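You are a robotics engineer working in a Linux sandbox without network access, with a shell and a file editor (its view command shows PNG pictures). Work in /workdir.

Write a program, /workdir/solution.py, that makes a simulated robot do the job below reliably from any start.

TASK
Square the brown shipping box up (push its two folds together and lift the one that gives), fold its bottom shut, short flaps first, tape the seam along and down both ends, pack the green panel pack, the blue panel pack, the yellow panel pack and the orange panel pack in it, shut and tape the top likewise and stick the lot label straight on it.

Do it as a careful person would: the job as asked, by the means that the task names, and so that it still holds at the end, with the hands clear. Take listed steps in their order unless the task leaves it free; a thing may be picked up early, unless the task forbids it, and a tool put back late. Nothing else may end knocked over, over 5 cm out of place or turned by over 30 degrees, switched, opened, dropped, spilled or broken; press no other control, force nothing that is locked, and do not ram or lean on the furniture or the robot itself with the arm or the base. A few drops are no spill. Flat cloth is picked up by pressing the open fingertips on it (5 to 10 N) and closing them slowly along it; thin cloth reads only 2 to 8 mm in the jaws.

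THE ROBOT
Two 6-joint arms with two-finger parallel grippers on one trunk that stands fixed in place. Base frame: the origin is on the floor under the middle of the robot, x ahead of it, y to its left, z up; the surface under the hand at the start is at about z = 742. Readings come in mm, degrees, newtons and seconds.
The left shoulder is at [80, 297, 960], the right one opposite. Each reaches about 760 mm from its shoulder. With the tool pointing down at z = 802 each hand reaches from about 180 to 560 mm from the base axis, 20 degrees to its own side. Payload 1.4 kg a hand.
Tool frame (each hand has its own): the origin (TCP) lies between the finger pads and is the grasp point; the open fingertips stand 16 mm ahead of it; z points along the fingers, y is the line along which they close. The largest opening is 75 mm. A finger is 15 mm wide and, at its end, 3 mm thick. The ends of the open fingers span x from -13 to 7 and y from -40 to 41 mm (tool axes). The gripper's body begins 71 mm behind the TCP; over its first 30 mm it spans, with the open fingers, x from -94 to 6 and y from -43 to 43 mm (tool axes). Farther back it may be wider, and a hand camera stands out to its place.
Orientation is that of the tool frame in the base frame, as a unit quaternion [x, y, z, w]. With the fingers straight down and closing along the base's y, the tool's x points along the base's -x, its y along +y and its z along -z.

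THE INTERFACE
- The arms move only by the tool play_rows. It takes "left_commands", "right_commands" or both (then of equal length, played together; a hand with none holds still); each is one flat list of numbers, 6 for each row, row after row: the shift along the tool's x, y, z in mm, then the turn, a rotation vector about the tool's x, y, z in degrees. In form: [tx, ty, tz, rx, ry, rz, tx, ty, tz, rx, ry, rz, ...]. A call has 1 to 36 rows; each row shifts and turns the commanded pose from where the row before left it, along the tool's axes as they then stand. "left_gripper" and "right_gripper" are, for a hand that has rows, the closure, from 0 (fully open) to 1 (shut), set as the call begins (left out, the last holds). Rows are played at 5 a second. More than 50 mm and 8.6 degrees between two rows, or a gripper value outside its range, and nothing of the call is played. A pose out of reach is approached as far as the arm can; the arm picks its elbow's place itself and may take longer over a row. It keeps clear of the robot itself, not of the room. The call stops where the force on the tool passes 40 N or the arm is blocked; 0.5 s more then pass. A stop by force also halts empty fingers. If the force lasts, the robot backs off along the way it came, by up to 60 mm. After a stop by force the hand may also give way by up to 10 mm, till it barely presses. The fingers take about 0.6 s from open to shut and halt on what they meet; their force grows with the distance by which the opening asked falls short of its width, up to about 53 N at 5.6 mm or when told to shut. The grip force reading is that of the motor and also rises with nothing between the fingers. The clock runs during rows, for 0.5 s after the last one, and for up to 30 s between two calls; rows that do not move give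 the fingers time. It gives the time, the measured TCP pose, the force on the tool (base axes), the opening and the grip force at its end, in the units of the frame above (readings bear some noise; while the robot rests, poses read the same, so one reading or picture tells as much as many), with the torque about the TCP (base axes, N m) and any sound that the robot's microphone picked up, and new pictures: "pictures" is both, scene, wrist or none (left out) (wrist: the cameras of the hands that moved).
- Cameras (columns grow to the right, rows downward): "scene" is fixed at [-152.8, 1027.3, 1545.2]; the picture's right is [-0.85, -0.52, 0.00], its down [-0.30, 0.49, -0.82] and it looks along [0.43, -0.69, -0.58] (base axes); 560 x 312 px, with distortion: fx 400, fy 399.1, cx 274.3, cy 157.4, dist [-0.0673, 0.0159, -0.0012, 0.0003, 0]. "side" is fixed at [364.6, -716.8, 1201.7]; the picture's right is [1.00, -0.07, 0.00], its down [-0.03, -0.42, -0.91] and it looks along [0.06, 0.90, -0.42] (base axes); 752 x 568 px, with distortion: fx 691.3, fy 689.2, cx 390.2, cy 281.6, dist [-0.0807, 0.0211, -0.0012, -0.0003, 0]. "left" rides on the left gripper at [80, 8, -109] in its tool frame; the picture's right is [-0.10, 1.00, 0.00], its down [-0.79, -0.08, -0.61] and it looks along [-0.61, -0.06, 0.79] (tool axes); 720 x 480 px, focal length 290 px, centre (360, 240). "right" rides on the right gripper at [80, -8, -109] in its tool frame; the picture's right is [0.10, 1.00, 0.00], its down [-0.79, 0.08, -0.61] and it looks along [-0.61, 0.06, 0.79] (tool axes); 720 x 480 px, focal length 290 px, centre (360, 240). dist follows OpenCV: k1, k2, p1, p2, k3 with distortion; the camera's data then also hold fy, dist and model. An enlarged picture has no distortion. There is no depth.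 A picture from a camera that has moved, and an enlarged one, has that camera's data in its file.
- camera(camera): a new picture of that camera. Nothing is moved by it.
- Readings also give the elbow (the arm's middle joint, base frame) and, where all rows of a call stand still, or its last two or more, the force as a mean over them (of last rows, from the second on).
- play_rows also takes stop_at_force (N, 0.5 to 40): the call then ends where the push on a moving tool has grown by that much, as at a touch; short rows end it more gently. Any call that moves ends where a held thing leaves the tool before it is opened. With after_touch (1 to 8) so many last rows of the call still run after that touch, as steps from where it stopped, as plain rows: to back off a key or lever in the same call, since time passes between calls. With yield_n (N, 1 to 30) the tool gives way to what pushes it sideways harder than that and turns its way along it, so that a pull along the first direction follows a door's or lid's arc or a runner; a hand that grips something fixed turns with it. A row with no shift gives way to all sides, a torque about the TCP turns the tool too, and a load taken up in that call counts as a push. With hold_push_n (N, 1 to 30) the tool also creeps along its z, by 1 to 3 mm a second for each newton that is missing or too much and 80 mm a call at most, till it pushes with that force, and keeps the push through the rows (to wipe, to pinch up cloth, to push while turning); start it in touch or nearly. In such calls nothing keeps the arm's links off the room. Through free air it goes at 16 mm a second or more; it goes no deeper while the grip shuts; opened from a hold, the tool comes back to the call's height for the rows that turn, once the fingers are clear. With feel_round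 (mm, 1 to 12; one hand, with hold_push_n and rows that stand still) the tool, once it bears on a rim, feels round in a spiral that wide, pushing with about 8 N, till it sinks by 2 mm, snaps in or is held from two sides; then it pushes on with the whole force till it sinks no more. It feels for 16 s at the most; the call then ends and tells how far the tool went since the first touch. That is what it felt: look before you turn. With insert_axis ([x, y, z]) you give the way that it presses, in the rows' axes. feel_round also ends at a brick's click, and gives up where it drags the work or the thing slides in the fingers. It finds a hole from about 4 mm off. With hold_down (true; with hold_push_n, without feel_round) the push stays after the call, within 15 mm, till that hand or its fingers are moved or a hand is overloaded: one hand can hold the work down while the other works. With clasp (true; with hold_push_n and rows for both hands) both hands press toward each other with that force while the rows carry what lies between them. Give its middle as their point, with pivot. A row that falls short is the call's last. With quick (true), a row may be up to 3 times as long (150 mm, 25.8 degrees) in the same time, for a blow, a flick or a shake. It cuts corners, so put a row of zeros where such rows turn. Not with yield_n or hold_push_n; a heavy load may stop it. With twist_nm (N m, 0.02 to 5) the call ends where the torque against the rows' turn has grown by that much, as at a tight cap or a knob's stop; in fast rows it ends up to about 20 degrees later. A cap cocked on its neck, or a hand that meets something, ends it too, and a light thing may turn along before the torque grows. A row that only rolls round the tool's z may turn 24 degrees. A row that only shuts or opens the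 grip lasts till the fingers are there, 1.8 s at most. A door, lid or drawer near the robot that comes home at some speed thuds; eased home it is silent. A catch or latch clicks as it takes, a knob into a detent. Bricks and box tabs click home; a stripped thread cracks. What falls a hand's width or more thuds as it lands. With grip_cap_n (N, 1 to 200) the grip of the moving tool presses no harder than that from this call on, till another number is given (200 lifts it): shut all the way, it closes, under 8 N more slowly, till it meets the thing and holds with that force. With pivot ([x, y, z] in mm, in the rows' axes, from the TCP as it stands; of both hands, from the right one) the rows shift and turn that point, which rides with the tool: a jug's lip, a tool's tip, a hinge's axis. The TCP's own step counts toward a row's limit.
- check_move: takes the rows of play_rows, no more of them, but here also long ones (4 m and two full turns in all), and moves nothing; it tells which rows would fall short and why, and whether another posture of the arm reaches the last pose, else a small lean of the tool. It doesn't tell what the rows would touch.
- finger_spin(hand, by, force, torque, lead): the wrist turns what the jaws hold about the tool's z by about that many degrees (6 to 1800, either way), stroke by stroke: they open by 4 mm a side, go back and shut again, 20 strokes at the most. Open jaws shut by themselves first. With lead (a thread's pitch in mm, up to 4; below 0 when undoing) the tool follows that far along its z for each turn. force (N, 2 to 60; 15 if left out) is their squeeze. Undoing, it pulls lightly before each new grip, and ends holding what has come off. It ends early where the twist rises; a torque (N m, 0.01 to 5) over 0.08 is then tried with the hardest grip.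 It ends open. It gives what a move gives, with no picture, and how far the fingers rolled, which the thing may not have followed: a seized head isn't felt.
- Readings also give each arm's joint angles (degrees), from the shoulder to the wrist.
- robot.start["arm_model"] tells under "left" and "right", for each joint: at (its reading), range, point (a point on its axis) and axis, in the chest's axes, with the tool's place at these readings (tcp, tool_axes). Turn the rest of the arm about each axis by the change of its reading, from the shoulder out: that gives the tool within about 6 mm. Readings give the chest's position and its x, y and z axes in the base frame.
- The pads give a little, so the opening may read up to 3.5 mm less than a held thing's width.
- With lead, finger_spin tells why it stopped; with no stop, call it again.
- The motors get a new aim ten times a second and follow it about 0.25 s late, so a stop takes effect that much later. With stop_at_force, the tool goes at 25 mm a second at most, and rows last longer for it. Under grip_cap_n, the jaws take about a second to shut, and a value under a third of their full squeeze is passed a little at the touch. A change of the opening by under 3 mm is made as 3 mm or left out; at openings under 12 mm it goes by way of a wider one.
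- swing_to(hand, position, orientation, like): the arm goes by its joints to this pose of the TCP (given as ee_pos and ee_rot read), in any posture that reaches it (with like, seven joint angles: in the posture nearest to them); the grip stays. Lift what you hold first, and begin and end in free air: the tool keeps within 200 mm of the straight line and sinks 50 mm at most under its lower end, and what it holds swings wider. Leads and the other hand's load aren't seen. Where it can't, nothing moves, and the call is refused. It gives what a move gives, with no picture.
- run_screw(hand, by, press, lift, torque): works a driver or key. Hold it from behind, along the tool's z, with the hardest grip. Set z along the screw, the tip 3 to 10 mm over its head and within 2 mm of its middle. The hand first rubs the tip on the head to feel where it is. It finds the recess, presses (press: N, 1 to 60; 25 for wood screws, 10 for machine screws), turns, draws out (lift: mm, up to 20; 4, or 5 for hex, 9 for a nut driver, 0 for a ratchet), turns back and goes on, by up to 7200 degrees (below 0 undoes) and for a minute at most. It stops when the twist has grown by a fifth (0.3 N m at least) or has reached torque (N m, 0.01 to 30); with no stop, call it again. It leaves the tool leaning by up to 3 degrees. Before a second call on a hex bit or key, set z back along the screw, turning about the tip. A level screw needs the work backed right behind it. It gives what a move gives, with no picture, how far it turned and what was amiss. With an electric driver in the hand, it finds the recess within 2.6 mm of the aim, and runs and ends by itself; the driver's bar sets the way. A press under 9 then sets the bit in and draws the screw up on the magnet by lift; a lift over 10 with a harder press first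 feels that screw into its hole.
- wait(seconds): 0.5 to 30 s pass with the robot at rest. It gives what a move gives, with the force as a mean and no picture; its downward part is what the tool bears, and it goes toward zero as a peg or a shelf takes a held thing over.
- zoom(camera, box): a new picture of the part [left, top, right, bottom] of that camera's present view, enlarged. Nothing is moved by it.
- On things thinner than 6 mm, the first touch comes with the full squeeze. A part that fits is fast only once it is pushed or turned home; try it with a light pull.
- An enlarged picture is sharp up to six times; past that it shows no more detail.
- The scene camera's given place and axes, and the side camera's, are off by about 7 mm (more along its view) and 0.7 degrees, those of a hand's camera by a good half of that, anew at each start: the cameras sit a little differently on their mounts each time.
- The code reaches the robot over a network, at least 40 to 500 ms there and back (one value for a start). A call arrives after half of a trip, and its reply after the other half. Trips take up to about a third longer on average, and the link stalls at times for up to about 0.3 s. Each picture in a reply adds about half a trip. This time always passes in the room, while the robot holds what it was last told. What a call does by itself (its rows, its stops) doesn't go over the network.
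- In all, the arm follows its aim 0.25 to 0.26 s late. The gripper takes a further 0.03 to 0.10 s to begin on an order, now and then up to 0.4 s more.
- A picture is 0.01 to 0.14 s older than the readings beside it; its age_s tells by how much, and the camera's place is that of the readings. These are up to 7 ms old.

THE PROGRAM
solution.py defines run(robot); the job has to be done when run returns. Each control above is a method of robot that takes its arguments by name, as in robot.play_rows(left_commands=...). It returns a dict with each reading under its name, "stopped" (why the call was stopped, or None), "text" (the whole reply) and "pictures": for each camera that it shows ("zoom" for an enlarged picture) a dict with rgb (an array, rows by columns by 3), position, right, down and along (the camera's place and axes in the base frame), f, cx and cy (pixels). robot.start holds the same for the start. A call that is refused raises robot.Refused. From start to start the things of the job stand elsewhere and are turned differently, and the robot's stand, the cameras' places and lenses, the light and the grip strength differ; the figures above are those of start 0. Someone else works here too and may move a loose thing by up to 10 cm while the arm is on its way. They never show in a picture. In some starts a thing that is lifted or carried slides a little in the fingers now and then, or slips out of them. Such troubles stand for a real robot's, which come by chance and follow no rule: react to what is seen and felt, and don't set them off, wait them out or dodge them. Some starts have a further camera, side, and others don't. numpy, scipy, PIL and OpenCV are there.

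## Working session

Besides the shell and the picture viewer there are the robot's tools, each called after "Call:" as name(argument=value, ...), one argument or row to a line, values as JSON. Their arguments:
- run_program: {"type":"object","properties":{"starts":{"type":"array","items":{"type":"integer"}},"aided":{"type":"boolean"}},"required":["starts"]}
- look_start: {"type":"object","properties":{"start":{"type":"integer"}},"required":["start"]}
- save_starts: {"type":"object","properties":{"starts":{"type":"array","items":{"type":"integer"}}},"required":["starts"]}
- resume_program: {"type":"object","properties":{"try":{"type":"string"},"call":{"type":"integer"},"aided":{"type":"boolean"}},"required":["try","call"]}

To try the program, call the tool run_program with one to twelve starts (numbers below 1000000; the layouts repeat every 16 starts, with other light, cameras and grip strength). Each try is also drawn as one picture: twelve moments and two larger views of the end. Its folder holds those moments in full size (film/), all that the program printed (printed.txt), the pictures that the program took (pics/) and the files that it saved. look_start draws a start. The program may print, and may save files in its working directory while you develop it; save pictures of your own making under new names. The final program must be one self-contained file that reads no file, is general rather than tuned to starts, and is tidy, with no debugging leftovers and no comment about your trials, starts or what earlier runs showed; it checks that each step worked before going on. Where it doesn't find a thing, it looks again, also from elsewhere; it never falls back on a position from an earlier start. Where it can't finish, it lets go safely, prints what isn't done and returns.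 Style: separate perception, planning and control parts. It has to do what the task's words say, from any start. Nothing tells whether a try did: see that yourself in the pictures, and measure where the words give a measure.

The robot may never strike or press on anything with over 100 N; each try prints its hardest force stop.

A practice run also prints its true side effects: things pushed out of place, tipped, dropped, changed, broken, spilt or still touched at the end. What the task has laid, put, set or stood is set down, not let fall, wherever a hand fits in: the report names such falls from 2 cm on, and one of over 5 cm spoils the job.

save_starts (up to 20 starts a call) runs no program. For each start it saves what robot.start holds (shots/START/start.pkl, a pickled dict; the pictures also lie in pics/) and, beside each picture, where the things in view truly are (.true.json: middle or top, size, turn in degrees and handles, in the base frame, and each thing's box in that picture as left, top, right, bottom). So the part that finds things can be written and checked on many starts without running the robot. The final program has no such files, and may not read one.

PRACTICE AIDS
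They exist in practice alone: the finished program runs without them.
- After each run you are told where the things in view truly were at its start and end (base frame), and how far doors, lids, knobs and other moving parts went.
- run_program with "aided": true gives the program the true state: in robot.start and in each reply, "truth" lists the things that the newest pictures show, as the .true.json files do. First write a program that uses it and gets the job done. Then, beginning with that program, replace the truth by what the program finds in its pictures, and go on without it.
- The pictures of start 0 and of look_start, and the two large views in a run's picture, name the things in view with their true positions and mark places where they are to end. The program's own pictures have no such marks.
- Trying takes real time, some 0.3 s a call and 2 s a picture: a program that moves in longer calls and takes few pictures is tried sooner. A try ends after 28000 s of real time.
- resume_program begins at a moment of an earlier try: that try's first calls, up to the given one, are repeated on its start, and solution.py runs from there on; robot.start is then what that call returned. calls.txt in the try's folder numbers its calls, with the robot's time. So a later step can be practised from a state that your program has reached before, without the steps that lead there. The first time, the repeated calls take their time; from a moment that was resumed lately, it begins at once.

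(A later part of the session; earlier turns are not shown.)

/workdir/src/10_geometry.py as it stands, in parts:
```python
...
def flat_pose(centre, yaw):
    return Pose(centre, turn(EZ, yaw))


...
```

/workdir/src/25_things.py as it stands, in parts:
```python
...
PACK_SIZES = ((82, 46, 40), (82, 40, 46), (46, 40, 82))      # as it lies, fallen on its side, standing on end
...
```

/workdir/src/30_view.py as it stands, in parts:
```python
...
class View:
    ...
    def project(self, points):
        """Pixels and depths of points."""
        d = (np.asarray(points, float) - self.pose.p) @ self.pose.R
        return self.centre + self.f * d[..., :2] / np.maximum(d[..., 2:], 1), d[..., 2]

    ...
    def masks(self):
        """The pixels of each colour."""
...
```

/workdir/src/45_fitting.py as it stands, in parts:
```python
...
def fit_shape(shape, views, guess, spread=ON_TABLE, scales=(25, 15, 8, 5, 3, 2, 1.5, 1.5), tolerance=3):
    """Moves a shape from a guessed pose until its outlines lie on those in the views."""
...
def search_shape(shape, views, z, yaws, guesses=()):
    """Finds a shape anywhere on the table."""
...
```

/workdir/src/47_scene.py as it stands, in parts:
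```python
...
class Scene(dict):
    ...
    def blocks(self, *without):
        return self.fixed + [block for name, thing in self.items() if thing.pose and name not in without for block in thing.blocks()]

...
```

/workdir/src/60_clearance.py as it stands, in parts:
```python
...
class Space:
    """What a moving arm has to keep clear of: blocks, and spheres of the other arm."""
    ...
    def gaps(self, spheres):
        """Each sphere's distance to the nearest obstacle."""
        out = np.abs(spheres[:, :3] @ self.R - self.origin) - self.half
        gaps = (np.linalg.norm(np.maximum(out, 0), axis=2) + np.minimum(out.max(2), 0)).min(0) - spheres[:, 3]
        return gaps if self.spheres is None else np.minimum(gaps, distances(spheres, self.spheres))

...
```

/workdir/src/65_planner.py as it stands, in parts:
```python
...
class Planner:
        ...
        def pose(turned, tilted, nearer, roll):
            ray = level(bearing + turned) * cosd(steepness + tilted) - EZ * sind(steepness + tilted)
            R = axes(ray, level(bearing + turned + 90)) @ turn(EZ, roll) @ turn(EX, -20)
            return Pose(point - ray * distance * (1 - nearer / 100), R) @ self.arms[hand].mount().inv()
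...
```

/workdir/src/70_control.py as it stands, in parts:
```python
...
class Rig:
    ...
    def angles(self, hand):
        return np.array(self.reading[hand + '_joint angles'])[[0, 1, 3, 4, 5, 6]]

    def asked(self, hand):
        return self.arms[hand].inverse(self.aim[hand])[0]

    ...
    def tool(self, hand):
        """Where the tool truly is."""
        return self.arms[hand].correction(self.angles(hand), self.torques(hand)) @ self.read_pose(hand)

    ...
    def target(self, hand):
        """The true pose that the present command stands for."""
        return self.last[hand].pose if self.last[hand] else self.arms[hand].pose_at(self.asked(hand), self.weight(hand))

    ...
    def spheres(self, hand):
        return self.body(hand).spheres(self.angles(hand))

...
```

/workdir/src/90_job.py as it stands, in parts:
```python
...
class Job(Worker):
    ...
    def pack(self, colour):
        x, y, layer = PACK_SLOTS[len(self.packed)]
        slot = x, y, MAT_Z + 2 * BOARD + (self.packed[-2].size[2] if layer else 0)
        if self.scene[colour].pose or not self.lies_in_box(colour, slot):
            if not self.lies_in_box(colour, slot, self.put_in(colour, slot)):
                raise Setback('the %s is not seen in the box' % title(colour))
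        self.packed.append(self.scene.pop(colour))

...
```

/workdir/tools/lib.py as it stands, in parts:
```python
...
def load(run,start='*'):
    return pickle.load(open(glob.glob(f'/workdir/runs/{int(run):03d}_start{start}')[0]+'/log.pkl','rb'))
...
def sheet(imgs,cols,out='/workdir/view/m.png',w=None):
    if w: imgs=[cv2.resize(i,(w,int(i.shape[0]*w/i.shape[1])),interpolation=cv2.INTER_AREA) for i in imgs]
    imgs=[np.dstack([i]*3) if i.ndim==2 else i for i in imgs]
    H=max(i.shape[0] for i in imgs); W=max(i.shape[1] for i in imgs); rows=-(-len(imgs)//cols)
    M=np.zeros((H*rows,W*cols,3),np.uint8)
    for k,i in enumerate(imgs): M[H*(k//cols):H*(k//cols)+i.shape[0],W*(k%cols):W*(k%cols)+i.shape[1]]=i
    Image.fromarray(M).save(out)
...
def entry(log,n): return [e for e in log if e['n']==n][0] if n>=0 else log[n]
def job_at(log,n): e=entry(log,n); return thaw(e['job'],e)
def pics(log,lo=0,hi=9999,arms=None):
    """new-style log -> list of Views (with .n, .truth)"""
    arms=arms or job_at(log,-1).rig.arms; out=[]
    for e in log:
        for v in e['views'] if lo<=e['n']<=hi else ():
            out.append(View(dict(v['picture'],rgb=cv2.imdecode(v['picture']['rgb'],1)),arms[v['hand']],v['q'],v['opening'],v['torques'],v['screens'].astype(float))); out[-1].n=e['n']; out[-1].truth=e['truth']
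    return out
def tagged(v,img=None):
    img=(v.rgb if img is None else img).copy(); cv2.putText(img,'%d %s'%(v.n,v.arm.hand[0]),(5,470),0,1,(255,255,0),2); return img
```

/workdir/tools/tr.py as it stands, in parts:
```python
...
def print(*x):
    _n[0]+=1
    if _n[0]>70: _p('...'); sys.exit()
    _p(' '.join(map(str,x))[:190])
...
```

```bash
cd /workdir && python3 tools/tr.py 84 135 161 184 -a -h -t blue | cut -c1-200 | grep -v "look L"; python3 - <<'E'
exec(open('/workdir/tools/plan.py').read())
log=load(84,141); vs=pics(log,283,311)
for size in PACK_SIZES:
    t=pack('green',size); s=search_shape(t.shape,vs,t.z,t.yaws); s2=fit_shape(t.shape,vs,flat_pose((425,203,t.z),5)); print(size,s.pose.p,s.share,s.length,s.doubt,'|',s2.pose.p,s2.share,s2.length)
ims=[]
for v in vs:
    px,d=v.project((425,203,780))
    if 40<px[0]<680 and 40<px[1]<440:
        x,y=px.astype(int); c=v.rgb[y-40:y+40,x-40:x+40]; m=v.masks['label on green'][y-40:y+40,x-40:x+40]*255
        ims+=[cv2.resize(c,None,fx=3,fy=3),cv2.resize(m,None,fx=3,fy=3,interpolation=0)]
sheet(ims,6)
E
```

```text
161 335s take>go>travel L  l[544,81,857] F[5,-2,0] w58.0 blue(649,100,760)y-10 t0
163 336s move_pack>take_pack>take    
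       see blue [646.2 100.5 779.8] 171.1 [] share 0.97 doubt 1.83 | need grip the blue panel pack -0.33
164 340s take>go>travel L  l[643,95,862] F[5,-2,0] w58.0 
166 340s move_pack>take_pack>take    
       see blue [645.3 101.6 778.9] 170.6 [] share 0.98 doubt 2.23
167 344s move_pack>take_pack>take L  l[645,105,826] F[-1,1,0] w72.0 
168 345s take_pack>take>settle L  l[646,104,824] F[1,-1,0] w72.0 
169 346s take_pack>take>settle L  l[645,105,820] F[-1,0,1] w72.0 
170 347s take_pack>take>shift L  l[647,100,796] F[0,2,7] w72.0 
171 351s take_pack>take>grip L  l[647,98,797] F[0,0,5] w45.5 blue(649,101,760)y-9 t0
172 353s take_pack>take>grip L  l[647,99,798] F[-1,0,1] w57.6 
173 354s move_pack>take_pack>take L  l[643,99,856] F[0,0,0] w57.6 
       PRINT Trying again: the grip on the blue panel pack missed.
174 356s move_box>make_room>recover LR  l[623,108,895] F[2,0,0] w57.6 r[353,-236,1056] F[-1,1,0] w75.1 
       need grip the blue panel pack -2.45
175 357s take>go>travel L  l[641,103,863] F[-5,1,-1] w57.6 
177 358s move_pack>take_pack>take    
       see blue [645.2 101.8 779. ] 170.8 [] share 0.98 doubt 1.88
178 361s move_pack>take_pack>take L  l[646,104,829] F[3,-1,1] w71.6 
179 362s take_pack>take>settle L  l[643,104,821] F[0,0,0] w71.6 
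180 363s take_pack>take>settle L  l[644,104,820] F[-3,1,0] w71.6 
181 365s take_pack>take>shift L  l[645,100,795] F[-2,1,4] w71.6 
182 369s take_pack>take>grip L  l[646,99,795] F[-2,0,3] w46.1 blue(650,102,760)y-8 t0
183 370s take_pack>take>grip L  l[646,99,795] F[0,0,6] w58.1 
184 372s move_pack>take_pack>take L  l[644,102,857] F[1,0,0] w58.1 
       PRINT Trying again: the grip on the blue panel pack missed.
(82, 46, 40) [ 164.7 -447.3  780.3] 0.7928580770425413 145.7856951128535 1.7968214692834767 | [425.7 201.4 780.1] 0.4050641282433914 369.55875604596525
(82, 40, 46) [423.7 200.2 782.7] 0.8169650334166659 541.2472217821045 1.2728194708710623 | [422.9 200.7 783.9] 0.7906972083675737 517.9238623526488
(46, 40, 82) [220.6 779.3 821.9] 0.6198906824729873 78.686072019076 7.849651647784369 | [413.5 197.7 820.5] 0.5257782695520822 244.59052503356403
```

View /workdir/view/m.png

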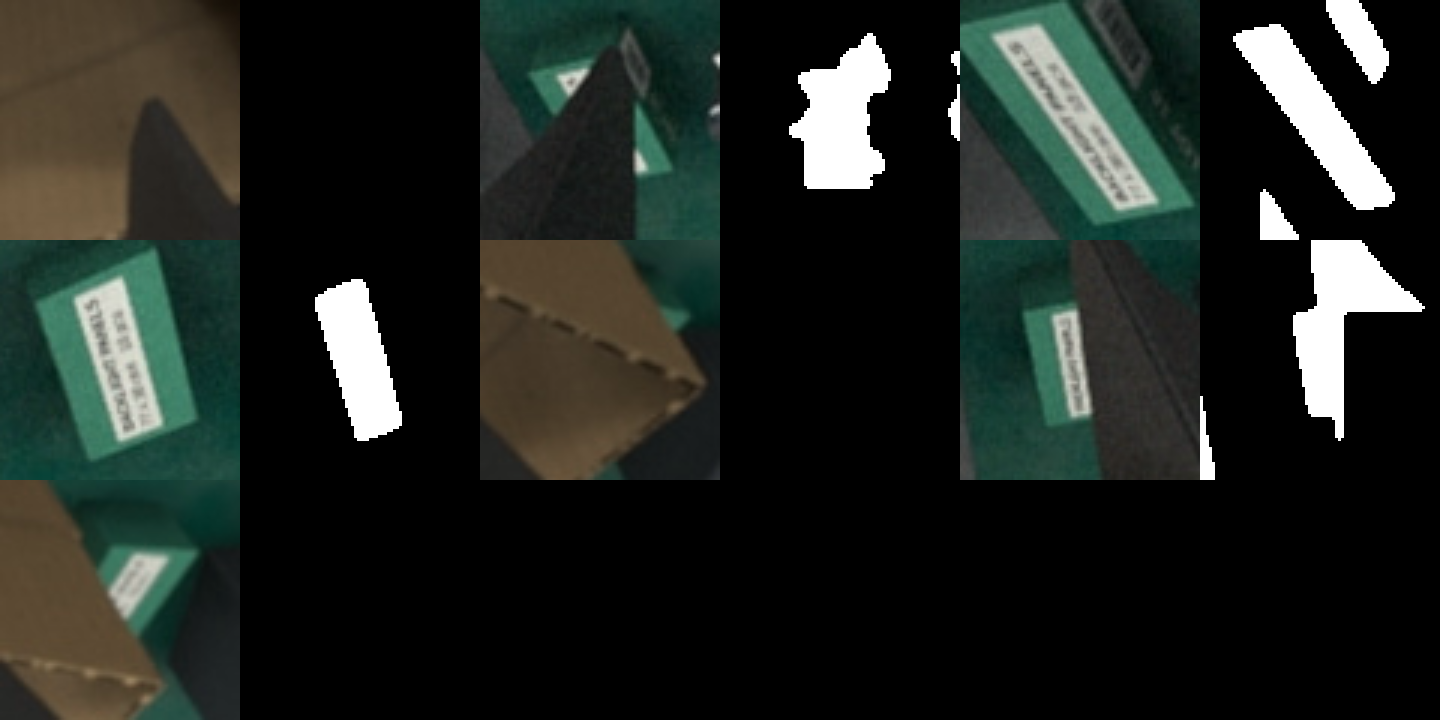

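```bash
cd /workdir && python3 - <<'E'
exec(open('/workdir/tools/plan.py').read())
log=load(84,135)
for n in (169,170,171,431,432,433):
    job=job_at(log,n); rig=job.rig; rig.reading=entry(log,n); t=rig.target('left'); s=rig.spheres('left'); now=rig.tool('left')
    obs={'table':job.scene.fixed[:1],'card':job.scene.fixed[2:3],**{n:t.blocks() for n,t in job.scene.items() if t.pose}}
    print(n,'target',t.p,'z',t.R[:,2]*10,'x',t.R[:,0]*10,'tool',now.p,'q',rig.angles('left'),'lag',rig.angles('left')-rig.asked('left'),{k:(round(Space(b).gaps(s).min()),int(Space(b).gaps(s).argmin())) for k,b in obs.items() if Space(b).gaps(s).min()<30})
print(job.scene.fixed[2].pose.p,job.scene.fixed[2].pose.yaw,entry(log,433)['truth']['boxing leaflet'])
print(sorted(os.listdir('runs/084_start135/film')))
vs=pics(log,165,177)
sheet([tagged(v) for v in vs]+[np.array(Image.open(f).convert('RGB')) for f in sorted(glob.glob('runs/084_start135/film/*'))[-4:]],3,w=520)
E
```

```text
169 target [640.  100.7 769.2] z [ 6.  -2.2 -7.7] x [-7.8  0.5 -6.2] tool [642.4 108.5 811.8] q [17.4 57.8 63.4 15.9 89.3 12.1] lag [-0.3 -0.6  0.3  0.   0.2  0.3] {'lot label': (19, 57), 'blue': (26, 20)}
170 target [640.  100.7 769.2] z [ 6.  -2.2 -7.7] x [-7.8  0.5 -6.2] tool [644.1 103.6 788.8] q [17.9 60.4 64.3 11.6 89.4 12.2] lag [-0.3 -2.   0.1  0.8 -0.1 -0. ] {'lot label': (6, 57), 'blue': (11, 20)}
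171 target [640.  100.7 769.2] z [ 6.  -2.2 -7.7] x [-7.8  0.5 -6.2] tool [644.3 101.8 788.8] q [18.  60.5 64.2 11.6 89.3 12. ] lag [-0.2 -1.9 -0.   0.8 -0.2 -0.2] {'lot label': (6, 57), 'blue': (-3, 20)}
431 target [642.9 106.2 778.5] z [ 6.1 -2.1 -7.6] x [-7.8  0.1 -6.3] tool [641.4 112.  811.3] q [17.2 57.6 63.4 16.4 89.6 13.1] lag [0.2 0.3 0.1 0.2 0.5 0. ] {'lot label': (21, 57), 'blue': (26, 20)}
432 target [642.9 106.2 778.5] z [ 6.1 -2.1 -7.6] x [-7.8  0.1 -6.3] tool [645.9 107.  788.4] q [17.5 60.6 63.9 11.9 89.6 13.2] lag [-0.1 -0.6 -0.8  0.9  0.1 -0.3] {'lot label': (6, 57), 'blue': (11, 20)}
433 target [642.9 106.2 778.5] z [ 6.1 -2.1 -7.6] x [-7.8  0.1 -6.3] tool [646.4 106.3 789.1] q [17.4 60.5 64.  11.6 89.4 13.2] lag [-0.2 -0.7 -0.7  0.6 -0.1 -0.3] {'lot label': (6, 57), 'blue': (-1, 20)}
[ 771.4 -120.7  867. ] -10.0 {'name': 'boxing leaflet', 'centre': [760.0, -134.0, 873.0], 'size': [420.0, 193.0, 265.0], 'yaw': -100.0, 'tilt': 0, 'foot_top_z': [740.0, 1005.0]}
['00_0s.png', '01_114s.png', '02_276s.png', '03_431s.png', '04_531s.png', '05_606s.png', '06_717s.png', '07_748s.png', '08_810s.png', '09_834s.png', '10_899s.png', '11_965s.png']
```

View /workdir/view/m.png

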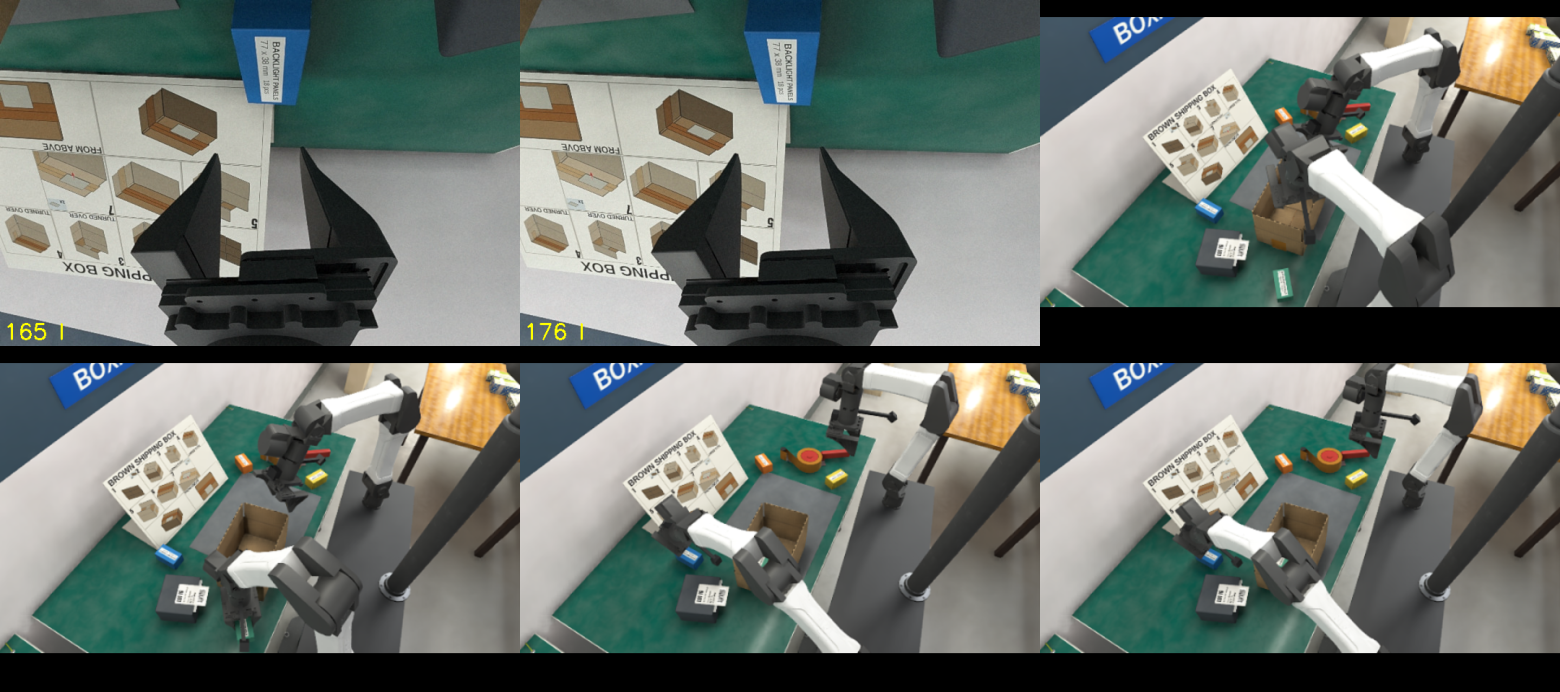

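```bash
cd /workdir && ls && wc -l src/*.py
```

```text
build.py
dev
old
pics
runs
shots
solution.py
src
start0
tools
view
   131 src/10_geometry.py
   109 src/20_arm.py
   128 src/25_things.py
    98 src/30_view.py
   192 src/40_calibration.py
   130 src/45_fitting.py
   146 src/47_scene.py
   304 src/55_strokes.py
   124 src/60_clearance.py
   317 src/65_planner.py
   188 src/70_control.py
   188 src/80_worker.py
   490 src/90_job.py
  2545 total
```

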